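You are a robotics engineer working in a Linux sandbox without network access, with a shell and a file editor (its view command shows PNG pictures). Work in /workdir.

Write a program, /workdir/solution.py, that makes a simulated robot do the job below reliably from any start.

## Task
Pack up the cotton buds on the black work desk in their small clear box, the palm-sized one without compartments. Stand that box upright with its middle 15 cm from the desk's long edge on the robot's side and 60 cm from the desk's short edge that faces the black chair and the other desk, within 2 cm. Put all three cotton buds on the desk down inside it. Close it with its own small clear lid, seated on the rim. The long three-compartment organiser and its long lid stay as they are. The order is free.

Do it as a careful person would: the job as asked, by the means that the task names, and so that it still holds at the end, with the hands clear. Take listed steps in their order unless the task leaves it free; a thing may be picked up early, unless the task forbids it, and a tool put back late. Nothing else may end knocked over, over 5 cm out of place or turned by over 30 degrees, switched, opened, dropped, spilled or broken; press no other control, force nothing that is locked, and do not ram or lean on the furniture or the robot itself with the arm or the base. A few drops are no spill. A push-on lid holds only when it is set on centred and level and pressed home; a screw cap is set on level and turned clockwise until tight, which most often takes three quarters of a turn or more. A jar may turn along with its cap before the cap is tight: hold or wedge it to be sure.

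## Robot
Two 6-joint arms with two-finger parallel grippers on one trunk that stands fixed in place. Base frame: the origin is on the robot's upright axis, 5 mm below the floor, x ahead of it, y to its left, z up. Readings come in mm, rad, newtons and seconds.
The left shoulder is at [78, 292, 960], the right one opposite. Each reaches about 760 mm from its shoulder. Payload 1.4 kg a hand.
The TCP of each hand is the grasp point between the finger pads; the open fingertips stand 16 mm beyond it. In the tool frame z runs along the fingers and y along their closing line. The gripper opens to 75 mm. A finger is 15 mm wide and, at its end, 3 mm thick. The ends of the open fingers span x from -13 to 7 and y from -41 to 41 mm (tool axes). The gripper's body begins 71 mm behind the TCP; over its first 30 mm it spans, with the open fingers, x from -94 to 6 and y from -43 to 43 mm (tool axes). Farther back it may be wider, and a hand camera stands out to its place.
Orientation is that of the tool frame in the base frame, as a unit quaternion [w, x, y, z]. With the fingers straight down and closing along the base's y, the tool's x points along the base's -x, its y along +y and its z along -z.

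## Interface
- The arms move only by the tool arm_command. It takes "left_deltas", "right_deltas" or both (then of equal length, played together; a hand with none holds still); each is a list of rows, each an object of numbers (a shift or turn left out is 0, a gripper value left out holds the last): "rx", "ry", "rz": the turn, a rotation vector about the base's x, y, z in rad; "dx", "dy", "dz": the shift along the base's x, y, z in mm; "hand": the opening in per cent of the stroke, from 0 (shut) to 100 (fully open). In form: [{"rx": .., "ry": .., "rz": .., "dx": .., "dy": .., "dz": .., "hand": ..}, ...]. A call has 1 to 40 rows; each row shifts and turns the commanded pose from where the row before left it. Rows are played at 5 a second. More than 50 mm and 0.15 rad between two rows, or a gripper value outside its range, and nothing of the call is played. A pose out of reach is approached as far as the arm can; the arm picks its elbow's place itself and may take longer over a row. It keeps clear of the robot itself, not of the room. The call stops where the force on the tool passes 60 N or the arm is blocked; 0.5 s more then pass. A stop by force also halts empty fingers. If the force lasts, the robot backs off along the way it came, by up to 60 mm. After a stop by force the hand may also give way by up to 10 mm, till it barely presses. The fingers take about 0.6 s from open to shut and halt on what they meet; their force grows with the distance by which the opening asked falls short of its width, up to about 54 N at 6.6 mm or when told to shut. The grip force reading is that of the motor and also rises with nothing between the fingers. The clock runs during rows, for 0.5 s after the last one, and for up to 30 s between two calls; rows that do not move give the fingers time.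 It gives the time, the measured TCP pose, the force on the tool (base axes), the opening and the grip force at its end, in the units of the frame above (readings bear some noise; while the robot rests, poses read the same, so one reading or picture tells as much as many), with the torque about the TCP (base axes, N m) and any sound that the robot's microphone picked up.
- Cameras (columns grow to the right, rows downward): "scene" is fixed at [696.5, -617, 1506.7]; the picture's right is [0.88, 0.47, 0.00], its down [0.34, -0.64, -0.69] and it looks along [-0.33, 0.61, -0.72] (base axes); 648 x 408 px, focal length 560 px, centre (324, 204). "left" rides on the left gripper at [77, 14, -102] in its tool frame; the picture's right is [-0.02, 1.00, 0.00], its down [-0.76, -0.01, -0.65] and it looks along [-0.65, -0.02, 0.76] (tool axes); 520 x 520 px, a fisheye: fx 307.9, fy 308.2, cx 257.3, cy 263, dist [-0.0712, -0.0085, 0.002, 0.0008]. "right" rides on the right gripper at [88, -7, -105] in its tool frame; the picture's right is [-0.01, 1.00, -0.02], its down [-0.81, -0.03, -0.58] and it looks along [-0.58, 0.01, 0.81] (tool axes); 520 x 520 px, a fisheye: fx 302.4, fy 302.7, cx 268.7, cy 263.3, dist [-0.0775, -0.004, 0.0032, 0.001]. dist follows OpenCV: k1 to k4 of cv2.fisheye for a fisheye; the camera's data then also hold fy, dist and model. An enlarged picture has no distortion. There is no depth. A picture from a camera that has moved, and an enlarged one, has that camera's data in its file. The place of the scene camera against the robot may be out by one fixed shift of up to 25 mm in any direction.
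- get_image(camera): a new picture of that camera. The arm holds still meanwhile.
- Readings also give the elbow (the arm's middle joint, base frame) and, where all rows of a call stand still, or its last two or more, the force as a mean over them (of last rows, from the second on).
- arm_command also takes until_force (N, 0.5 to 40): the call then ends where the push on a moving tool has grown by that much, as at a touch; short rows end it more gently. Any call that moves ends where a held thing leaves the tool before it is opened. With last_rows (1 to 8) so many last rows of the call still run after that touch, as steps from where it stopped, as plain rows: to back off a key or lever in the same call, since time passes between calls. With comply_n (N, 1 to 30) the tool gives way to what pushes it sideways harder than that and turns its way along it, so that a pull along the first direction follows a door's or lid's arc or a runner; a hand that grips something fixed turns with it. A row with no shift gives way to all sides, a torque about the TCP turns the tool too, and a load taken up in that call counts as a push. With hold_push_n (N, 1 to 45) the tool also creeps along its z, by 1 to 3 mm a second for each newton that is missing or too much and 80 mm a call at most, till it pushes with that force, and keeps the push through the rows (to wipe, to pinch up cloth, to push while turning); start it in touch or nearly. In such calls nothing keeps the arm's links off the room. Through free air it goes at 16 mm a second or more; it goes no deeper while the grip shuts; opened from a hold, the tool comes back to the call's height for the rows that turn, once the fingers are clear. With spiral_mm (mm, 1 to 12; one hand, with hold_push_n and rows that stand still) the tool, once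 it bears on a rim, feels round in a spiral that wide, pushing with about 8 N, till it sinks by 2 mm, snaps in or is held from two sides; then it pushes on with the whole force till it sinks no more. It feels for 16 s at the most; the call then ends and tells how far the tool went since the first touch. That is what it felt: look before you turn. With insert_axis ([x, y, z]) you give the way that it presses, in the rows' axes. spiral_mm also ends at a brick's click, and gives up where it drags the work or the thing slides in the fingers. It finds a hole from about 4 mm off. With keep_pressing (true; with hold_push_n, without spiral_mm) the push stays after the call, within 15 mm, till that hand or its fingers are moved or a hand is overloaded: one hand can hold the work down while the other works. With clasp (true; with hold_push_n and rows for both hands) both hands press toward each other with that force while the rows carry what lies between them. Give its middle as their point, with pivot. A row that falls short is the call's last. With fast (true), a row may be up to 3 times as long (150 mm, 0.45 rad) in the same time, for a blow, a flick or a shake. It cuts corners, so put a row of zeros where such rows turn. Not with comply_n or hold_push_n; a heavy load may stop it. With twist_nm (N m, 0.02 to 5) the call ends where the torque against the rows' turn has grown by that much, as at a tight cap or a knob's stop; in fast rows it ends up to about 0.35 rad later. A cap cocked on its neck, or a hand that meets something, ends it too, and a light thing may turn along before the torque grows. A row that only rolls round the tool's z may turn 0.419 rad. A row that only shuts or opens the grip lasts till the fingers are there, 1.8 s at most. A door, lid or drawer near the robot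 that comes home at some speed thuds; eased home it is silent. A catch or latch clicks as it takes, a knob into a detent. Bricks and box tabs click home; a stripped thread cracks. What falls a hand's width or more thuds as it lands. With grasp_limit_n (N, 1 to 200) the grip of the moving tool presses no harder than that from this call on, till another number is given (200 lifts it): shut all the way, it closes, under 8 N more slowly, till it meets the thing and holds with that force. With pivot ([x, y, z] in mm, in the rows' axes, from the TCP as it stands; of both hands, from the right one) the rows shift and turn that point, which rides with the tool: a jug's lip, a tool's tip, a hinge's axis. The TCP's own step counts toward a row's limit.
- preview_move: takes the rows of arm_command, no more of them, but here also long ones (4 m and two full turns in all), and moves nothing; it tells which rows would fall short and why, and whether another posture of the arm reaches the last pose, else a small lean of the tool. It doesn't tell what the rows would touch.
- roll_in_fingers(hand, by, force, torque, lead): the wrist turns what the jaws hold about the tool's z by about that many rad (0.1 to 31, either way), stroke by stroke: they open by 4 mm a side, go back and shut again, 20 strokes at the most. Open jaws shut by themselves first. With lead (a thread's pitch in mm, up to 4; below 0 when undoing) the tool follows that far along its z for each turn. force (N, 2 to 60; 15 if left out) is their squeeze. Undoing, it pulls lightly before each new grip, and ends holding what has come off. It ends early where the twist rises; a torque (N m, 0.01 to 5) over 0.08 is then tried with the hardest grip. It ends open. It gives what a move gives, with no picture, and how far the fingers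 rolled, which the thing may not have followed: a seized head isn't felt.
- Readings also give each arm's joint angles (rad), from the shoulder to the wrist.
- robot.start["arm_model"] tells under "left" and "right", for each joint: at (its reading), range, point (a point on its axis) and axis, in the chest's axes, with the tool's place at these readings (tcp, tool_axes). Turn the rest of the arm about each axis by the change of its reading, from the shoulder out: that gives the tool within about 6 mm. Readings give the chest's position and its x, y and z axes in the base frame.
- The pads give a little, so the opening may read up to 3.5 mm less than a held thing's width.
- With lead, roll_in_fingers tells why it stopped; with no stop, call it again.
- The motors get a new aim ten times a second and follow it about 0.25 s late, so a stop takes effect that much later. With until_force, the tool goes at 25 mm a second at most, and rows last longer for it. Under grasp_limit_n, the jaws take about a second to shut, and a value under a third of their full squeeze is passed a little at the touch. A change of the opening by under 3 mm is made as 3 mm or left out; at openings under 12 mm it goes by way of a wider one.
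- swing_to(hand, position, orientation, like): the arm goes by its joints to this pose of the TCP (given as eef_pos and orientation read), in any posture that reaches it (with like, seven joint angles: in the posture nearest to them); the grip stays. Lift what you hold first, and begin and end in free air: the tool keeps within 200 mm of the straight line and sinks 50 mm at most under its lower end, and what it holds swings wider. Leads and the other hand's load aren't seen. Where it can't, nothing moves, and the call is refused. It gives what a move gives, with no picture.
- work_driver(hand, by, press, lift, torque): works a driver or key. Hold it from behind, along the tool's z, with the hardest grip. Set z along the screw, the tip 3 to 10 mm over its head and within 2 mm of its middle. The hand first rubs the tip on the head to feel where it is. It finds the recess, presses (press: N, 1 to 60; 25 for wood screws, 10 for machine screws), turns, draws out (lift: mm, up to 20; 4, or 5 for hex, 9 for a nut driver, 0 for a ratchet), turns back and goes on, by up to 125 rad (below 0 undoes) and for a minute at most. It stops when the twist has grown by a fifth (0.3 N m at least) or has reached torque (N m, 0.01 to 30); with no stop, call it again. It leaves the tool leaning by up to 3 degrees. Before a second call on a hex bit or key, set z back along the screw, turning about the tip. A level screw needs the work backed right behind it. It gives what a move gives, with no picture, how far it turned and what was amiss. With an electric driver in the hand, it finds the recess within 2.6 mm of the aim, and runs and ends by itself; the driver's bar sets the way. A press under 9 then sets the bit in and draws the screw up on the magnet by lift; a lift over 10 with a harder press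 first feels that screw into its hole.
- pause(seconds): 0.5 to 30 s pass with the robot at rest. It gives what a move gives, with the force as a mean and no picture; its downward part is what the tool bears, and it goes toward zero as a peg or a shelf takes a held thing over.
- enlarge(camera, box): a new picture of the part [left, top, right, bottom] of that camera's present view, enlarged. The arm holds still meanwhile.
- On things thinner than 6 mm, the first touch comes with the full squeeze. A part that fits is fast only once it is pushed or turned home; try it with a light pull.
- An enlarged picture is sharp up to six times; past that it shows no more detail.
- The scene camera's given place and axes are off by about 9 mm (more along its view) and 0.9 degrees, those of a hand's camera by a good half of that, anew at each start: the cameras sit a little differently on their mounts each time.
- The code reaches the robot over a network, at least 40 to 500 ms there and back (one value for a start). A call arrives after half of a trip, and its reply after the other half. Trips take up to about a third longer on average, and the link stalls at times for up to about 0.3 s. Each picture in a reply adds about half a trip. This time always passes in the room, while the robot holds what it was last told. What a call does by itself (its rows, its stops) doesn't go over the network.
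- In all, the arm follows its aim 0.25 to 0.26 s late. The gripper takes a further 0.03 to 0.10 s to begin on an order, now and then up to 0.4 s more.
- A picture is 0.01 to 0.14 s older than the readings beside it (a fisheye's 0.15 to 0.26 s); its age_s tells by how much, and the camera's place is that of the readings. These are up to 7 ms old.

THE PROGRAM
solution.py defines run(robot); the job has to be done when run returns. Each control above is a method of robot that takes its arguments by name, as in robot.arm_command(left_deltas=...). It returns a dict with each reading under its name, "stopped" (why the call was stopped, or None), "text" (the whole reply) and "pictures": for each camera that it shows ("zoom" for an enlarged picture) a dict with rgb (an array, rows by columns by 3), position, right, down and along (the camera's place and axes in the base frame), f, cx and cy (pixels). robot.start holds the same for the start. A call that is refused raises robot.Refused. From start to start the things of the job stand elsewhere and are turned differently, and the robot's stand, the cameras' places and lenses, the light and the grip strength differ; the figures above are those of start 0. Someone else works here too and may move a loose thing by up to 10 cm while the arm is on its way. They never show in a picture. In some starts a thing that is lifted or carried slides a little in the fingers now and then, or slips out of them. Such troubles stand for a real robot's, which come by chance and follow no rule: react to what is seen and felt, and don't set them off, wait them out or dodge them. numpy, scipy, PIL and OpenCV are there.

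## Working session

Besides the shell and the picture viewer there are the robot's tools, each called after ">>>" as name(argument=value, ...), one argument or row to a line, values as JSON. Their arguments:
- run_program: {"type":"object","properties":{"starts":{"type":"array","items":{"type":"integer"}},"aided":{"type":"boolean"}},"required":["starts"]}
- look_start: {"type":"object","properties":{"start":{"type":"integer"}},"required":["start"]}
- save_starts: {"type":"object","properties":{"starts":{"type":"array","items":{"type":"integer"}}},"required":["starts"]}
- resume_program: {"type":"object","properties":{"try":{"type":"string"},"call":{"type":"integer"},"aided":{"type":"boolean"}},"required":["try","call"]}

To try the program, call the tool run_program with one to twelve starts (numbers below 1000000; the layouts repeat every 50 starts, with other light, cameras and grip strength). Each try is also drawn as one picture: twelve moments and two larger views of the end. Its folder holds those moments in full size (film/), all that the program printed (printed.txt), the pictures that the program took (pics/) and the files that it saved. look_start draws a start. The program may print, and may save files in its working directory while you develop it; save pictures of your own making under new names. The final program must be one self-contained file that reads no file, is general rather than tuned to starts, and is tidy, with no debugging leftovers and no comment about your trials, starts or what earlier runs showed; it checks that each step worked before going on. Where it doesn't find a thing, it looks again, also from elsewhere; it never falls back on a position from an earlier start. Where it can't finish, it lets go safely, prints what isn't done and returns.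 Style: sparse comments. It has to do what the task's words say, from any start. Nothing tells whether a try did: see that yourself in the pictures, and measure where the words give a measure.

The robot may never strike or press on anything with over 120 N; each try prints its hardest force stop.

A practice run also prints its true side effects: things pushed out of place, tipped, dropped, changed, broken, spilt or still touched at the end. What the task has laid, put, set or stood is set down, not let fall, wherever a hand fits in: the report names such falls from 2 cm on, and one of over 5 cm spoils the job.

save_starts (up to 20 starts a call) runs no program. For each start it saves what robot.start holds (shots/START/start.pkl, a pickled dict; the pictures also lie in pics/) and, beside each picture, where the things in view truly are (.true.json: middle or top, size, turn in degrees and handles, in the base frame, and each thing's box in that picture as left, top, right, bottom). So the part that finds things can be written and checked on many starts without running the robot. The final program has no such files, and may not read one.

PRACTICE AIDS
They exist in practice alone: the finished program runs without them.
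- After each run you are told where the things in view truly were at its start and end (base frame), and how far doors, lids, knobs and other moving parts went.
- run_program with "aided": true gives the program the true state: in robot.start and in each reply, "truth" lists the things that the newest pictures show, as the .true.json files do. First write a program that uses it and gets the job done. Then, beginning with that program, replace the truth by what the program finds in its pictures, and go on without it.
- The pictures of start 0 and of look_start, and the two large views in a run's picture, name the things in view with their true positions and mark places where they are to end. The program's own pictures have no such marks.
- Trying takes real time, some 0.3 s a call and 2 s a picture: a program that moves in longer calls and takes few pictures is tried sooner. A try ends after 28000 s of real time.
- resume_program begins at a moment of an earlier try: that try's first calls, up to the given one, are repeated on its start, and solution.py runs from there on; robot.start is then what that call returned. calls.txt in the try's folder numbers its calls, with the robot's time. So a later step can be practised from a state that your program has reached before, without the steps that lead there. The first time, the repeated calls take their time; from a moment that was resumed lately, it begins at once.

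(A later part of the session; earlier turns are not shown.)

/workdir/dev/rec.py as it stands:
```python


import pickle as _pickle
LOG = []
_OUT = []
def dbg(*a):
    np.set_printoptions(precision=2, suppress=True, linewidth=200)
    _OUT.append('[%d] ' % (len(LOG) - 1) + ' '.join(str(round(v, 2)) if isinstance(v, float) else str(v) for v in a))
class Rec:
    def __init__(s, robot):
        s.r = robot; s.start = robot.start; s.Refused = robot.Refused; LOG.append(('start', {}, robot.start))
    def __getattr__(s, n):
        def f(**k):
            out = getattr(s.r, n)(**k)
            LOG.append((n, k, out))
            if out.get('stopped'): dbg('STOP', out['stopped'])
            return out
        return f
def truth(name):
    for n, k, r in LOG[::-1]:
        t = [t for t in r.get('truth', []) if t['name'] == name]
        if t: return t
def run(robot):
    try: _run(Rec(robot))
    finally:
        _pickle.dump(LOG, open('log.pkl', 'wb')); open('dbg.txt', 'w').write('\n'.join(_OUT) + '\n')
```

```bash
cd /workdir && cat build.sh && cat dev/geo.py && cat dev/vis.py
```

```text
#!/bin/bash
# usage: build.sh part... ; development build with the call recorder
cd /workdir/dev; cat geo.py vis.py arm.py "$@" | grep -v '#dev$' | sed 's/^def run(robot)/def _run(robot)/' > ../solution.py; cat rec.py >> ../solution.py; python3 -m py_compile ../solution.py
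import numpy as np
import cv2
from scipy import ndimage
from scipy.spatial.transform import Rotation

UP = np.array([0., 0., 1.])


def unit(v):
    return v / np.linalg.norm(v, axis=-1, keepdims=True)


def rot(v):
    return Rotation.from_rotvec(v).as_matrix()


def rotvec(R):
    return Rotation.from_matrix(R).as_rotvec()


def frame(R=np.eye(3), p=(0, 0, 0)):
    T = np.eye(4)
    T[:3, :3], T[:3, 3] = R, p
    return T


def flat(x, y, z, yaw):
    return frame(rot(UP * yaw), (x, y, z))


def twist(v):
    return frame(rot(v[3:]), v[:3])


def untwist(T):
    return np.r_[T[:3, 3], rotvec(T[:3, :3])]


def apply(T, P):
    return np.asarray(P, float) @ T[:3, :3].T + T[:3, 3]


def yaw_of(T):
    return np.arctan2(T[1, 0], T[0, 0])


def wrap(a, period=2 * np.pi):
    return (a + period / 2) % period - period / 2


inv = np.linalg.inv
from geo import *  #dev


def camera_frame(pic):
    u, _, vt = np.linalg.svd(np.column_stack([pic['right'], pic['down'], pic['along']]))
    return frame(u @ vt, pic['position'])


class View:
    """A picture and the pose T of the camera that took it."""

    def __init__(self, pic, T):
        self.pic, self.T = pic, T
        self.rgb = np.asarray(pic['rgb'], np.float32)
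        self.grey = self.rgb.mean(axis=2)
        self.fisheye = pic.get('model') == 'fisheye'
        self.focal = np.array([pic['f'], pic.get('fy', pic['f'])])
        self.centre = np.array([pic['cx'], pic['cy']])

    @property
    def eye(self):
        return self.T[:3, 3]

    def _bend(self, angle):
        return angle * np.polyval(list(self.pic['dist'][::-1]) + [1], angle ** 2)

    def project(self, P):
        c = (np.asarray(P, float) - self.eye) @ self.T[:3, :3]
        xy, z = c[..., :2], c[..., 2:]
        if self.fisheye:
            r = np.linalg.norm(xy, axis=-1, keepdims=True) + 1e-9
            xy = xy / r * self._bend(np.minimum(np.arctan2(r, z), 1.4))
        else:
            xy = xy / np.maximum(z, 1e-3)
        return xy * self.focal + self.centre

    def rays(self, uv):
        xy = (np.asarray(uv, float) - self.centre) / self.focal
        r = np.linalg.norm(xy, axis=-1, keepdims=True) + 1e-9
        angles = np.linspace(0, 1.4, 400)
        a = np.interp(r, self._bend(angles), angles) if self.fisheye else np.arctan(r)
        return np.concatenate([xy / r * np.sin(a), np.cos(a)], axis=-1) @ self.T[:3, :3].T

    def inside(self, uv, margin=2):
        h, w = self.grey.shape
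        ok = np.all((uv >= margin) & (uv <= np.array([w, h]) - 1 - margin), axis=-1)
        if self.fisheye:
            ok &= np.linalg.norm((uv - self.centre) / self.focal, axis=-1) < 0.9
        return ok

    def pixel_mm(self, P):
        return np.linalg.norm(P - self.eye) / self.focal[0]

    def sample(self, P, image, blur_mm=0.):
        """Picture values at a 2-D grid of points, and which of them are in sight."""
        uv = self.project(P)
        sigma = blur_mm / self.pixel_mm(P.reshape(-1, 3).mean(axis=0))
        if sigma > 0.5:
            image = cv2.GaussianBlur(image, (0, 0), sigma)
        pix = np.clip(uv, -9, 9999).astype(np.float32)
        values = cv2.remap(image, pix, None, cv2.INTER_LINEAR, borderMode=cv2.BORDER_REPLICATE)
        return values, self.inside(uv)


def ring(length, width, radius, z):
    points = []
    for k, (sx, sy) in enumerate(((1, 1), (-1, 1), (-1, -1), (1, -1))):
        a = (k + np.linspace(0, 1, 5)) * np.pi / 2
        points.append(np.c_[sx * (length / 2 - radius) + radius * np.cos(a),
                            sy * (width / 2 - radius) + radius * np.sin(a), np.full(5, z)])
    return np.vstack(points)


class Shell:
    """Outer shape of the box or lid: rounded rectangles stacked over the middle of its foot."""

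    def __init__(self, name, size, rings):
        self.name, self.size = name, np.array(size, float)
        self.points = np.vstack([ring(*r) for r in rings])


BOX = Shell('box', (88, 60, 20), [(85.6, 57.6, 2.8, 0), (88, 60, 4, 1.2), (88, 60, 4, 18.8), (85.6, 57.6, 2.8, 20)])
LID = Shell('lid', (95, 67, 9), [(94.6, 66.6, 4.5, 0), (94.6, 66.6, 4.5, 6.5), (90, 62, 2.3, 9)])


def outline(shell, T, eye, spacing=1.5):
    """Points on the silhouette as seen from eye, with its tangents and outward normals."""
    P = apply(T, shell.points)
    w = unit(P.mean(axis=0) - eye)
    u = unit(np.cross(w, T[:3, 0] + 0.3 * T[:3, 1]))
    rel = (P - eye) @ np.column_stack([u, np.cross(w, u), w])
    hull = P[cv2.convexHull(np.float32(1e3 * rel[:, :2] / rel[:, 2:]), returnPoints=False)[:, 0]]
    hull = np.vstack([hull, hull[:1]])
    arc = np.r_[0, np.cumsum(np.linalg.norm(np.diff(hull, axis=0), axis=1))]
    s = np.arange(spacing / 2, arc[-1], spacing)
    k = np.searchsorted(arc, s) - 1
    tangent = unit(hull[k + 1] - hull[k])
    X = hull[k] + tangent * (s - arc[k])[:, None]
    normal = unit(np.cross(tangent, X - eye))
    return X, tangent, normal * np.sign(np.sum(normal * (X - P.mean(axis=0)), axis=1))[:, None]


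class Map:
    """A picture laid flat on the plane at height z; rows run along y, columns along x."""

    def __init__(self, view, z, lo, hi, step):
        self.view, self.z, self.lo, self.step = view, z, np.array(lo, float), step
        x, y = np.meshgrid(np.arange(lo[0], hi[0], step), np.arange(lo[1], hi[1], step))
        self.P = np.dstack([x, y, np.full_like(x, z, float)])
        self.rgb, self.valid = view.sample(self.P, view.rgb, 0.45 * step)
        self.grey = self.rgb.mean(axis=2)

    def at(self, image, xy):
        pix = ((xy - self.lo) / self.step).astype(np.float32)
        return cv2.remap(image, pix, None, cv2.INTER_LINEAR)


def stroke(length, angle):
    """Kernel that averages along a line through its middle."""
    n = int(length / 2) + 2
    x, y = np.meshgrid(np.arange(-n, n + 1.), np.arange(-n, n + 1.))
    along, across = x * np.cos(angle) + y * np.sin(angle), y * np.cos(angle) - x * np.sin(angle)
    k = np.clip(1 - abs(across), 0, 1) * np.clip(length / 2 - abs(along), 0, 1)
    return np.float32(k / k.sum())


def peaks(score, radius, count, least):
    rows, cols = np.nonzero((score == ndimage.maximum_filter(score, int(2 * radius) + 1)) & (score > least))
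    order = np.argsort(-score[rows, cols])[:count]
    return list(zip(rows[order], cols[order]))


def match_shell(m, shell, count=3, yaws=np.radians(np.arange(0, 180, 3))):
    """Rough poses at which all four sides of the shell lie on edges of the map, best first."""
    level = np.log(cv2.GaussianBlur(m.grey, (0, 0), 0.8) + 15)
    gx, gy = (cv2.Sobel(level, cv2.CV_32F, a, 1 - a, scale=1 / 8) for a in (1, 0))
    known = cv2.erode(np.uint8(m.valid), np.ones((5, 5))) > 0
    strength = np.hypot(gx, gy) + 1e-6
    weight = np.tanh(strength / 0.03)
    eye, xy = m.view.eye, m.P[..., :2]
    lift = (eye[2] - m.z) / (eye[2] - m.z - shell.size[2] + 0.5)
    best, best_yaw = np.zeros_like(gx), np.zeros_like(gx)
    for yaw in yaws:
        sides = []
        for k in range(4):
            a = yaw + k * np.pi / 2
            n = np.array([np.cos(a), np.sin(a)])
            inward = -(gx * n[0] + gy * n[1]) / strength
            edge = np.where(known, weight * inward ** 8 * np.where(inward > 0, 1, 0.4), 0.2).astype(np.float32)
            line = cv2.filter2D(edge, -1, stroke((shell.size[1 - k % 2] - 8) / m.step, a + np.pi / 2))
            foot = xy + n * (shell.size[k % 2] / 2 - 0.5)
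            top = eye[:2] + (foot - eye[:2]) * lift
            sides.append(m.at(line, np.where(((top - foot) @ n > 0)[..., None], top, foot)))
        score = np.prod(np.maximum(sides, 0) + 0.1, axis=0) ** 0.25 - 0.1
        best_yaw[score > best] = yaw
        best = np.maximum(best, score)
    return [(best[p], flat(*m.P[p], best_yaw[p])) for p in peaks(best * m.valid, 12 / m.step, count, 0.25)]


def edge_evidence(view, X, tangent, normal, reach):
    """For each silhouette point: how much each offset along its normal looks like the outermost edge."""
    pixel = view.pixel_mm(X.mean(axis=0))
    sigma = max(0.3, 0.7 * pixel)
    ds = sigma / 3
    s = np.arange(-reach - 1, reach + 4, ds)
    P = X[:, None] + s[:, None] * normal[:, None]
    runs = [view.sample(P + t * tangent[:, None], view.grey, 0.2) for t in np.linspace(-1.2, 1.2, 7)]
    level = np.log(np.mean([r[0] for r in runs], axis=0) + 15)
    seen = runs[3][1][:, abs(s) < reach + 1].all(axis=1)
    rise = -ndimage.gaussian_filter1d(level, 3, axis=1, order=1, mode='nearest') * 7.5
    rise = np.where(rise > 0, rise, -0.5 * rise)
    gap, span = 9, max(3, int(2.5 / ds))
    beyond = ndimage.maximum_filter1d(rise, span, axis=1, mode='nearest')
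    beyond = ndimage.shift(beyond, (0, -gap - span // 2), order=0, mode='nearest')
    crest = rise / (ndimage.maximum_filter1d(rise, 9, axis=1) + 1e-6)
    evidence = np.tanh(rise / 0.06) * crest ** 4 / (1 + (beyond / 0.07) ** 2)
    keep = abs(s) <= reach
    return s[keep], evidence[:, keep], seen


def fit_shell(view, shell, T, spread=(8, 8, 5, .05, .05, .1)):
    """Refines the pose T on the silhouette. Returns it with its information matrix and a score in 0..1."""
    prior = np.diag(1 / np.square(spread, dtype=float))
    start, pixel = T, view.pixel_mm(T[:3, 3])
    for width in (2.5, 1.6, 1.0, 0.6, 0.4, 0.3):
        width = max(width, 0.6 * pixel)
        X, tangent, normal = outline(shell, T, view.eye)
        s, evidence, seen = edge_evidence(view, X, tangent, normal, 1 + 2.5 * width)
        n, r = normal @ T[:3, :3], apply(inv(T), X)
        A = np.c_[n, np.cross(r, n)]
        away, step = untwist(inv(start) @ T), np.zeros(6)
        for _ in range(8):
            like = evidence * np.exp(-0.5 * ((s - (A @ step)[:, None]) / width) ** 2)
            support = like.max(axis=1) * seen
            offset = (like ** 2 @ s) / (np.sum(like ** 2, axis=1) + 1e-12)
            w = support / (8 * width ** 2)
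            info = A.T @ (A * w[:, None])
            step = np.linalg.solve(info + prior, A.T @ (w * offset) - prior @ away)
        T = T @ twist(step)
    fit_shell.dbg = X, normal, offset - A @ step, support, seen
    return T, info, support.sum() / max(seen.sum(), 0.7 * len(seen))


BUD_LENGTH = 73.


def match_buds(m, count=6):
    """Rough poses of bright, thin strokes as long as a bud, best first."""
    level = np.log(m.grey + 25)
    width = 2 * int(5 / m.step) + 1
    disc = cv2.getStructuringElement(cv2.MORPH_ELLIPSE, (width, width))
    ridge = np.tanh(cv2.morphologyEx(level, cv2.MORPH_TOPHAT, disc) / 0.6) * m.valid
    xy = m.P[..., :2]
    best, best_yaw = np.zeros_like(ridge), np.zeros_like(ridge)
    for yaw in np.radians(np.arange(0, 180, 3)):
        u = np.array([np.cos(yaw), np.sin(yaw)])
        line = cv2.filter2D(ridge, -1, stroke(14 / m.step, yaw))
        on = np.min([m.at(line, xy + u * s) for s in (-26, -13, 0, 13, 26)], axis=0)
        past = np.mean([m.at(line, xy + u * s) for s in (-52, 52)], axis=0)
        beside = np.mean([m.at(line, xy + u * s + u[::-1] * (-t, t)) for s in (-13, 13) for t in (-6, 6)], axis=0)
        score = on - 0.7 * past - beside
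        best_yaw[score > best] = yaw
        best = np.maximum(best, score)
    return [(best[p], flat(*m.P[p], best_yaw[p])) for p in peaks(best, 12 / m.step, count, 0.12)]


def fit_bud(view, T):
    """The two ends of the bud that lies near T, on T's plane, and a score in 0..1 for its looks."""
    s, t = np.arange(-58, 58, 0.25), np.arange(-7, 7.1, 0.25)
    grid = np.dstack(np.meshgrid(s, t) + (np.zeros((len(t), len(s))),))
    for _ in range(3):
        rgb, seen = view.sample(apply(T, grid), view.rgb)
        grey = cv2.GaussianBlur(rgb.mean(axis=2), (0, 0), 1.5)
        ground = np.maximum(np.median(grey[:8], axis=0), np.median(grey[-8:], axis=0))
        excess = np.maximum(grey - ground, 0)
        height = excess[abs(t) < 4].max(axis=0)
        typical = np.median(height[abs(s) < 25])
        labels, _ = ndimage.label(ndimage.binary_closing(height > 0.45 * typical, np.ones(7)))
        run = labels == labels[len(s) // 2]
        if typical < 12 or not labels[len(s) // 2] or run.sum() < 160:
            return None, 0.
        mass = np.maximum(excess - 0.4 * height, 0)[:, run] + 1e-9
        slope, offset = np.polyfit(s[run], t @ mass / mass.sum(axis=0), 1)
        a, b = s[run][[0, -1]]
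        ends = apply(T, [(a, offset + slope * a, 0), (b, offset + slope * b, 0)])
        T = T @ flat((a + b) / 2, offset + slope * (a + b) / 2, 0, np.arctan(slope))
    if not seen[len(t) // 2, (s > a - 2) & (s < b + 2)].all():
        return None, 0.
    bulk = excess.sum(axis=0)
    core = rgb[abs(t) < 0.8].mean(axis=0)
    warmth = np.log((core[:, 0] + 5) / (core[:, 2] + 5))
    heads, stick = [abs(s - c) < 2.5 for c in (a + 6.5, b - 6.5)], abs(s - (a + b) / 2) < 15
    thicker = min(bulk[h].mean() for h in heads) / np.median(bulk[stick])
    paler = np.median(warmth[stick]) - max(warmth[h].mean() for h in heads)
    fit_bud.dbg = b - a, thicker, paler, typical
    marks = (1.4 - abs(b - a - BUD_LENGTH) / 12, (thicker - 1) / 0.4, 0.4 + paler / 0.1)
    return ends, float(np.prod(np.clip(marks, 0, 1)))


def find_tip(view, near):
    """Pixel of the end of the dark finger that is expected at near (view and near in the tool's frame)."""
    grey = cv2.GaussianBlur(view.grey, (0, 0), 1.5)
    dark = np.percentile(grey, 4)
    pixel = view.pixel_mm(near)
    size = 2 * int(0.6 / pixel) + 1
    outward = unit(np.diff(view.project([near, near + UP]), axis=0)[0])
    tips = []
    for factor in (1.4, 1.7, 2.0):
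        mask = cv2.morphologyEx(np.uint8(grey < dark * factor + 3), cv2.MORPH_OPEN,
                                cv2.getStructuringElement(cv2.MORPH_ELLIPSE, (size, size)))
        labels, count = ndimage.label(mask)
        if not count:
            continue
        pix = np.argwhere(labels == 1 + np.argmax(np.bincount(labels.ravel())[1:]))[:, ::-1]
        reach = pix @ outward
        end = pix[reach > reach.max() - 1 / pixel].mean(axis=0)
        tips.append(end + outward * (reach.max() - end @ outward))
    return np.median(tips, axis=0) if tips else None
```

```bash
cd /workdir && cat dev/arm.py && cat dev/rec.py && ls dev tmp runs
```

```text
from vis import *  #dev


JOINTS = [0, 1, 3, 4, 5, 6]
DOWN = np.diag([-1., 1., -1.])
STROKE = 75.
TIP = np.array([6., 0., 16.])


class Belief:
    """Kalman filter over the robot's calibration errors and the places of things."""

    def __init__(self):
        self.x, self.cov, self.slots = np.zeros(0), np.zeros((0, 0)), {}

    def __getitem__(self, name):
        return self.x[self.slots[name]]

    def __contains__(self, name):
        return name in self.slots

    def set(self, name, mean, sigma):
        if name not in self.slots:
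            n = len(sigma)
            self.slots[name] = np.arange(n) + len(self.x)
            self.x, self.cov = np.pad(self.x, (0, n)), np.pad(self.cov, (0, n))
        self.fade(name, 0., sigma)
        self.x[self.slots[name]] = mean

    def fade(self, name, keep, sigma):
        k = self.slots[name]
        self.x[k] *= keep
        self.cov[k] *= keep
        self.cov[:, k] *= keep
        self.cov[k, k] += (1 - keep ** 2) * np.square(sigma)

    def update(self, names, residual, gate=np.inf):
        """Takes in residual() = 0, given in standard deviations, unless it is over gate of them off."""
        k = np.concatenate([self.slots[n] for n in names])
        prior = self.x.copy()
        for _ in range(3):
            r = residual()
            H = np.zeros((len(r), len(prior)))
            for i in k:
                self.x[i] += 1e-5
                H[:, i] = (residual() - r) / 1e-5
                self.x[i] -= 1e-5
            surprise = -r - H @ (prior - self.x)
            weight = inv(H @ self.cov @ H.T + np.eye(len(r)))
            gain = self.cov @ H.T @ weight
            self.x = prior + gain @ surprise
        self.misfit = np.sqrt(surprise @ weight @ surprise)
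        if self.misfit > gate:
            self.x = prior
            return False
        rest = np.eye(len(prior)) - gain @ H
        self.cov = rest @ self.cov @ rest.T + gain @ gain.T
        return True


class Chain:
    """Kinematics of one arm, in the frame of its readings."""

    def __init__(self, model, chest):
        self.model, self.chest = model, frame(p=chest)
        self.at = np.array(model['at'])[JOINTS]
        self.low, self.high = np.array(model['range'])[JOINTS].T
        self.side = -np.sign(model['axis'][0][2])
        _, points, tool = self.joints(np.array([0, 0, 1, 1, 1, 0]) * np.pi / 2)
        self.base, self.shoulder = points[0, :2], points[1] - np.r_[points[0, :2], 0]
        self.upper, fore = points[2, 2] - points[1, 2], points[3] - points[2]
        self.fore, self.crook = np.linalg.norm(fore), np.arctan2(fore[2], fore[0])
        self.drop = points[3, 2] - points[4, 2]
        self.wrist = apply(inv(tool), np.r_[points[3, :2], points[4, 2]])
        self.low[2] = self.crook + 0.15

    def joints(self, q):
        T, axes, points = self.chest, [], []
        for j, turn in zip(JOINTS, q - self.at):
            axis, point = unit(np.array(self.model['axis'][j])), np.array(self.model['point'][j])
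            axes.append(T[:3, :3] @ axis)
            points.append(apply(T, point))
            R = rot(axis * turn)
            T = T @ frame(R, point - R @ point)
        return np.array(axes), np.array(points), T @ frame(np.array(self.model['tool_axes']).T, self.model['tcp'])

    def forward(self, q):
        return self.joints(q)[2]

    def solve(self, T):
        """Joint angles for a tool pose, and how far (mm) the arm could still stretch there."""
        w = apply(T, self.wrist)
        bearing = np.arctan2(*(w[:2] - self.base)[::-1])
        R = rot(UP * -bearing) @ T[:3, :3]
        pitch, swing = np.arctan2(R[0, 2], R[2, 2]) % (2 * np.pi), np.arcsin(np.clip(R[1, 2], -1, 1))
        rolled = (rot((0, pitch - np.pi, 0)) @ rot((swing, 0, 0)) @ DOWN).T @ R
        r = np.linalg.norm(w[:2] - self.base) - self.shoulder[0] - self.drop * np.sin(pitch)
        z = w[2] - self.shoulder[2] - self.drop * np.cos(pitch)
        a, b = self.upper, self.fore
        bend = np.arccos(np.clip((r * r + z * z - a * a - b * b) / (2 * a * b), -1, 1))
        lean = np.arctan2(r, z) - np.arctan2(b * np.sin(bend), a + b * np.cos(bend))
        q = np.array([-self.side * bearing, lean, bend + self.crook, pitch - lean - bend - self.crook,
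                      np.pi / 2 + self.side * swing, -self.side * yaw_of(rolled)])
        return q, a + b - np.hypot(r, z)

    def reaches(self, T, spare=8., margin=0.08):
        q, slack = self.solve(T)
        return slack >= spare and np.all((q > self.low + margin) & (q < self.high - margin))

    def error_modes(self, q):
        """Tool shifts and turns due to joint offsets, sag under weight and a misplaced base."""
        axes, points, tool = self.joints(q)
        tcp, eye = tool[:3, 3], np.eye(3)
        by_joint = np.c_[np.cross(axes, tcp - points), axes].T
        loads = [(1.2, points[1:3].mean(axis=0)), (1.0, points[2:4].mean(axis=0)),
                 (1.4, apply(tool, (-40, 0, -130)))]
        torque = [sum(kg * np.cross(c - points[j], -0.01 * UP) @ axes[j] for kg, c in loads[j - 1:]) for j in (1, 2, 3)]
        tilt = np.c_[np.cross(eye[:2], tcp - points[0]), eye[:2]].T
        return np.hstack([by_joint, by_joint[:, 1:4] * torque, np.eye(6)[:, :3], tilt])


class Arm:
    """One arm with its camera. Poses are true ones unless they are called readings or aims."""

    MODE_SIGMA = [.015, .04, .03, .04, .03, .04, .003, .005, .02, 8, 8, 8, .01, .01]
    LOCAL_SIGMA = [1.5, 1.5, 1., .004, .004, .004]
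    MOUNT_SIGMA = [4, 4, 10, .008, .008, .008]

    def __init__(self, robot, belief, name):
        self.robot, self.belief, self.name = robot, belief, name
        self.chain = Chain(robot.start['arm_model'][name], robot.start['chest position'])
        self.side = self.chain.side
        self.note(robot.start)
        self.aim = self.reading
        self.lens = robot.start['pictures'][name]
        self.mount = inv(self.reading) @ camera_frame(self.lens)
        self.states = [name + ' ' + s for s in ('modes', 'local', 'mount')]
        for state, sigma in zip(self.states, (self.MODE_SIGMA, self.LOCAL_SIGMA, self.MOUNT_SIGMA)):
            belief.set(state, 0., sigma)
        self.seen_at = self.q
        for x, y in ((380, 300), (380, 0), (480, 200)):
            modes = self.chain.error_modes(self.chain.solve(frame(DOWN, (x, self.side * y, 800)))[0])
            belief.update(self.states[:1], lambda: modes[:3] @ belief[self.states[0]] / (8, 8, 4))

    def note(self, reply):
        w, x, y, z = reply[self.name + '_orientation']
        self.reading = frame(Rotation.from_quat([x, y, z, w]).as_matrix(), reply[self.name + '_eef_pos'])
        self.q = self.chain.solve(self.reading)[0]
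        self.width = reply[self.name + '_grip_width']
        self.force = np.array(reply[self.name + '_contact_force'])
        self.stopped = reply['stopped']

    def corrected(self, reading, modes=None):
        if modes is None:
            modes = self.chain.error_modes(self.chain.solve(reading)[0])
        e = modes @ self.belief[self.states[0]] + self.belief[self.states[1]]
        return frame(rot(e[3:]) @ reading[:3, :3], reading[:3, 3] + e[:3])

    def as_read(self, T):
        reading = T
        for _ in range(3):
            reading = T @ inv(self.corrected(reading)) @ reading
        return reading

    @property
    def pose(self):
        return self.corrected(self.reading)

    @property
    def eye_mount(self):
        return self.mount @ twist(self.belief[self.states[2]])

    def rows(self, aims, opening=None):
        rows = []
        for T in aims:
            step = np.r_[T[:3, 3] - self.aim[:3, 3], rotvec(T[:3, :3] @ self.aim[:3, :3].T)]
            rows.append(dict(zip(('dx', 'dy', 'dz', 'rx', 'ry', 'rz'), map(float, step))))
            self.aim = frame(rot(step[3:]) @ self.aim[:3, :3], T[:3, 3])
        if opening is not None:
            rows[0]['hand'] = float(100 * opening / STROKE)
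        return rows

    def play(self, aims, opening=None, **options):
        for i in range(0, len(aims), 40):
            rows = self.rows(aims[i:i + 40], opening)
            self.note(self.robot.arm_command(**{self.name + '_deltas': rows}, **options))
            if self.stopped:
                self.aim = self.reading
                return False
        return True

    def straight(self, aim, step=25.):
        shift, turn = aim[:3, 3] - self.aim[:3, 3], rotvec(aim[:3, :3] @ self.aim[:3, :3].T)
        n = int(max(np.linalg.norm(shift) / step, np.linalg.norm(turn) / 0.12)) + 1
        return [frame(rot(turn * k / n) @ self.aim[:3, :3], self.aim[:3, 3] + shift * k / n) for k in range(1, n + 1)]

    def curved(self, aim, step=35.):
        """Way by the joints, at heights that run evenly from start to end."""
        a, b = self.chain.solve(self.aim)[0], self.chain.solve(aim)[0]
        n = int(max(np.linalg.norm(aim[:3, 3] - self.aim[:3, 3]) / step, np.abs(b - a).max() / 0.13)) + 1
        while True:
            way = [self.chain.forward(a + (b - a) * k / n) for k in range(1, n)] + [aim.copy()]
            for k, T in enumerate(way, 1):
                T[2, 3] = self.aim[2, 3] + (aim[2, 3] - self.aim[2, 3]) * k / n
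            steps = np.array([untwist(inv(A) @ B) for A, B in zip([self.aim] + way, way)])
            if np.all(np.linalg.norm(steps.reshape(-1, 2, 3), axis=2) < (1.2 * step, 0.14)):
                return way
            n += 1 + n // 5


import pickle as _pickle
LOG = []
_OUT = []
def dbg(*a):
    np.set_printoptions(precision=2, suppress=True, linewidth=200)
    _OUT.append('[%d] ' % (len(LOG) - 1) + ' '.join(str(round(v, 2)) if isinstance(v, float) else str(v) for v in a))
class Rec:
    def __init__(s, robot):
        s.r = robot; s.start = robot.start; s.Refused = robot.Refused; LOG.append(('start', {}, robot.start))
    def __getattr__(s, n):
        def f(**k):
            out = getattr(s.r, n)(**k)
            LOG.append((n, k, out))
            if out.get('stopped'): dbg('STOP', out['stopped'])
            return out
        return f
def truth(name):
    for n, k, r in LOG[::-1]:
        t = [t for t in r.get('truth', []) if t['name'] == name]
        if t: return t
def run(robot):
    try: _run(Rec(robot))
    finally:
        _pickle.dump(LOG, open('log.pkl', 'wb')); open('dbg.txt', 'w').write('\n'.join(_OUT) + '\n')
dev:
arm.py
base.py
ds.py
e2.py
e3.py
e4.py
geo.py
rec.py
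vis.py

runs:
002_start1
004_start0
005_start0
006_start0
006_start1
006_start11
006_start3
007_start1
007_start3

tmp:
a.png
b.png
ba.py
f1.py
f2.py
f3.py
fits.pkl
kin0.py
lm.py
lm2.py
mont.py
ov.py
ov0.png
ov12.png
ov18.png
ov24.png
ov6.png
proj0.py
refit.py
shape.py
t1.py
tips.pkl
v1.py
v2.py
```

View /workdir/start0/pics/000_scene.png

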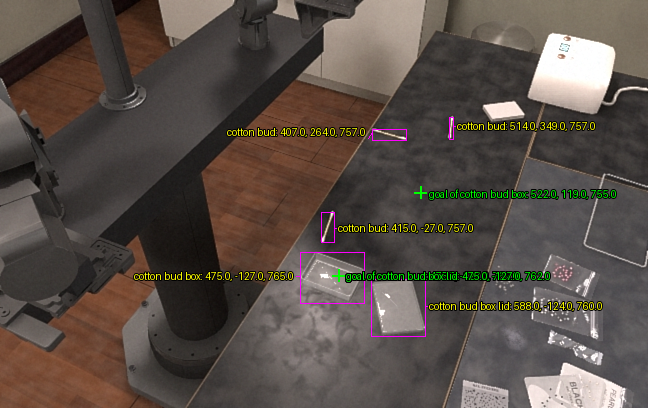

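```bash
cd /workdir && cat dev/e3.py && cat dev/ds.py && cat tmp/f3.py && cat tmp/lm.py && cat shots/0/pics/*scene*.true.json | head -80; ls runs/006_start0 runs/006_start0/film
```

```text
def main(d):
    rb=d.rb; rng=np.random.default_rng(int(rb.start['left_eef_pos'][1]*10))
    things=[(n,np.array(t['centre'])) for n in('cotton bud box','cotton bud box lid','cotton bud') for t in d.truth[n]]
    zd=d.truth['work desk'][0]['top'][2]
    for h,y in(('right',-330),('left',330)):
        R=rv([0,-1.1,0])@DOWN
        for hand in (100,0):
            d.go(h,[480,y,1100],R,hand=hand,still=4); c=d.pic(h); pm,Rm=pose(rb.last,h)
            d.zoom(h,c,pm+Rm@[0,0,8],55)
            if hand==100:
                for sg in(-1,1): d.zoom(h,c,pm+Rm@[0,sg*38,8],22)
            if hand==0: d.zoom(h,c,pm+Rm@[0,0,8],22)
        d.go(h,[250,y*1.35,1000],hand=100)
    d.pic('scene')
    for b in([0,0,324,204],[324,0,648,204],[0,204,324,408],[324,204,648,408]): rb.enlarge(camera='scene',box=b)
    for h,sg in(('right',-1),('left',1)):
        n=0
        while n<18:
            if n%2==0:
                P=things[rng.choice([0,0,1,1,2,3,4])][1]+[rng.normal(0,15),rng.normal(0,15),rng.uniform(55,110)]
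            else: P=np.array([rng.uniform(340,600),sg*rng.uniform(-80,380),zd+rng.uniform(70,260)])
            az=np.arctan2(P[1]-sg*300,P[0]-60)
            R=rv([0,0,az])@rv([0,-rng.uniform(0,.4)*(rng.random()<.5),0])@rv([0,0,rng.uniform(-1.7,1.7)*(rng.random()<.7)])@DOWN
            q=ik(d.model[h],P,R,d.q(h))
            if q is None: continue
            p0,R0=d.cmd[h]; w=Rot.from_matrix(R@R0.T).as_rotvec()
            if any(ik(d.model[h],p0+(P-p0)*s,rv(w*s)@R0,d.q(h)) is None for s in(.25,.5,.75)) or np.linalg.norm(w)>2.6: continue
            d.go(h,P,R,still=2,step=40); c=d.pic(h); n+=1
            for name,T in things:
                uv=proj(c,T)[0]
                if np.hypot(*(uv-260))<235 and uv[1]<400: d.zoom(h,c,T,75 if 'box' in name else 60)
        d.go(h,d.cmd[h][0]*[0,0,0]+[300,sg*300,950]); d.go(h,[250,sg*450,1000])
import pickle, glob, numpy as np, sys
sys.path.insert(0,'/workdir/dev')
from base import proj, pose, rv, fk, J
def load(run):
    """views: one entry per arm pose, with the fisheye picture and zooms labelled by thing"""
    L=pickle.load(open(glob.glob('/workdir/runs/'+run)[0]+'/log.pkl','rb')); st=L[0][2]
    T=[t for n in('cotton bud box','cotton bud box lid','cotton bud') for t in st['truth'] if t['name']==n]
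    views=[]; last=st; prev=st
    for i,(n,k,r) in enumerate(L):
        if n=='arm_command': prev,last=last,r
        if n=='get_image':
            h=k['camera']; v=dict(i=i,h=h,pic=r['pictures'][h],zooms=[],read=last,prev=prev); views.append(v)
            if h!='scene':
                v['want']=[j for j,t in enumerate(T) if (lambda uv:np.hypot(*(uv-260))<235 and uv[1]<400)(proj(v['pic'],t['centre'])[0])]
        if n=='enlarge': views[-1]['zooms'].append(r['pictures']['zoom'])
    for v in views:
        if v['h']!='scene' and v['read'][v['h']+'_eef_pos'][2]<1080 and len(v['want'])==len(v['zooms']): v['z']=dict(zip(v['want'],v['zooms']))
    desk=[t for t in st['truth'] if t['name']=='work desk'][0]
    return st,T,desk,views
import sys,time; sys.path.insert(0,'dev')
from ds import *
from vis import *
from scipy.optimize import least_squares
np.set_printoptions(precision=2,suppress=True,linewidth=200)
def mount(st,h):
    p,R=pose(st,h); return inv(frame(R,p))@camera_frame(st['pictures'][h])
out={}; ims=[]
for s in (0,1,3,11):
    st,T,desk,views=load(f'006_start{s}')
    for a,b in((views[0],views[1]),(views[2],views[3])):
        h=a['h']; M=mount(st,h); obs=[]; w=a['read'][h+'_grip_width']
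        for v,z,y in((a,a['zooms'][1],-w/2-1),(a,a['zooms'][2],w/2+1),(b,b['zooms'][1],0)):
            C=M@inv(camera_frame(v['pic']))@camera_frame(z)
            V=View(z,C); P=np.array([6,y,16.]); uv=find_tip(V,P); obs.append((V,P,uv))
            im=z['rgb'][:,:,::-1].copy(); cv2.circle(im,tuple(np.int32(uv)),3,(0,0,255),-1); x,y_=np.int32(uv); ims.append(cv2.getRectSubPix(im,(120,120),(float(x),float(y_))))
        def res(x):
            D=M@twist(x)@inv(M); r=[]
            for V,P,uv in obs: r+=list((V.project(apply(inv(D),P))-uv)*V.pixel_mm(P)/.2)
            return np.r_[r,x[:3]/4,x[3:]/.007]
        o=least_squares(res,np.zeros(6),x_scale=[1,1,1,.01,.01,.01]); print(s,h,o.x[:3],np.degrees(o.x[3:]),'res mm',o.fun[:6]*.2)
        out[s,h]=(o.x,[(V.T,V.pic['f'],P,V.rays(uv)) for V,P,uv in obs])
pickle.dump(out,open('tmp/tips.pkl','wb'))
cv2.imwrite('tmp/a.png',np.vstack([np.hstack(ims[:12]),np.hstack(ims[12:])]))
# lm.py run cols scale idx...
import sys, cv2, numpy as np, pickle, glob
d=sorted(glob.glob('runs/%s*'%sys.argv[1]))[0]
L=pickle.load(open(d+'/log.pkl','rb')); cols=int(sys.argv[2]); sc=float(sys.argv[3]); ims=[]
for a in sys.argv[4:]:
    g=1
    if a.endswith('g'): a=a[:-1]; g=.6
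    p=list(L[int(a)][2]['pictures'].values())[0]
    im=p['rgb'] if isinstance(p['rgb'],np.ndarray) else cv2.imdecode(np.frombuffer(p['rgb'],np.uint8),1)
    im=np.uint8((im[:,:,::-1]/255.)**g*255)
    im=cv2.resize(im,None,fx=sc,fy=sc,interpolation=cv2.INTER_AREA); cv2.putText(im,a,(3,14),0,.5,(0,255,255),1); ims.append(im)
H=max(i.shape[0] for i in ims); W=max(i.shape[1] for i in ims)
ims=[cv2.copyMakeBorder(i,0,H-i.shape[0],0,W-i.shape[1],0) for i in ims]
while len(ims)%cols: ims.append(np.zeros_like(ims[0]))
cv2.imwrite('tmp/a.png',np.vstack([np.hstack(ims[i:i+cols]) for i in range(0,len(ims),cols)]))
{"time_s": 0.0, "things": [{"name": "cotton bud box", "centre": [475.0, -127.0, 765.0], "size": [88.0, 60.0, 20.0], "yaw": 4.0, "tilt": 0, "foot_top_z": [755.0, 775.0], "box": [300, 252, 364, 303]}, {"name": "work desk", "top": [731.0, 139.0, 755.0], "size": [1213.0, 712.0], "yaw": -87.0}, {"name": "cotton bud", "centre": [407.0, 264.0, 757.0], "size": [73.0, 5.0, 4.0], "yaw": -177.0, "tilt": 0, "foot_top_z": [755.0, 759.0], "box": [372, 129, 406, 140]}, {"name": "cotton bud", "centre": [415.0, -27.0, 757.0], "size": [73.0, 5.0, 4.0], "yaw": -77.0, "tilt": 0, "foot_top_z": [755.0, 759.0], "box": [321, 212, 334, 242]}, {"name": "cotton bud", "centre": [514.0, 349.0, 757.0], "size": [73.0, 5.0, 4.0], "yaw": 104.0, "tilt": 0, "foot_top_z": [755.0, 759.0], "box": [449, 117, 453, 139]}, {"name": "cotton bud box lid", "centre": [588.0, -124.0, 760.0], "size": [95.0, 67.0, 9.0], "yaw": -56.0, "tilt": 0, "foot_top_z": [755.0, 764.0], "box": [371, 279, 425, 336]}]}runs/006_start0:
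calls.txt
film
film.png
log.pkl
pics
printed.txt
solution.py

runs/006_start0/film:
00_0s.png
01_13s.png
02_25s.png
03_39s.png
04_56s.png
05_67s.png
06_87s.png
07_100s.png
08_119s.png
09_135s.png
10_159s.png
11_174s.png
```

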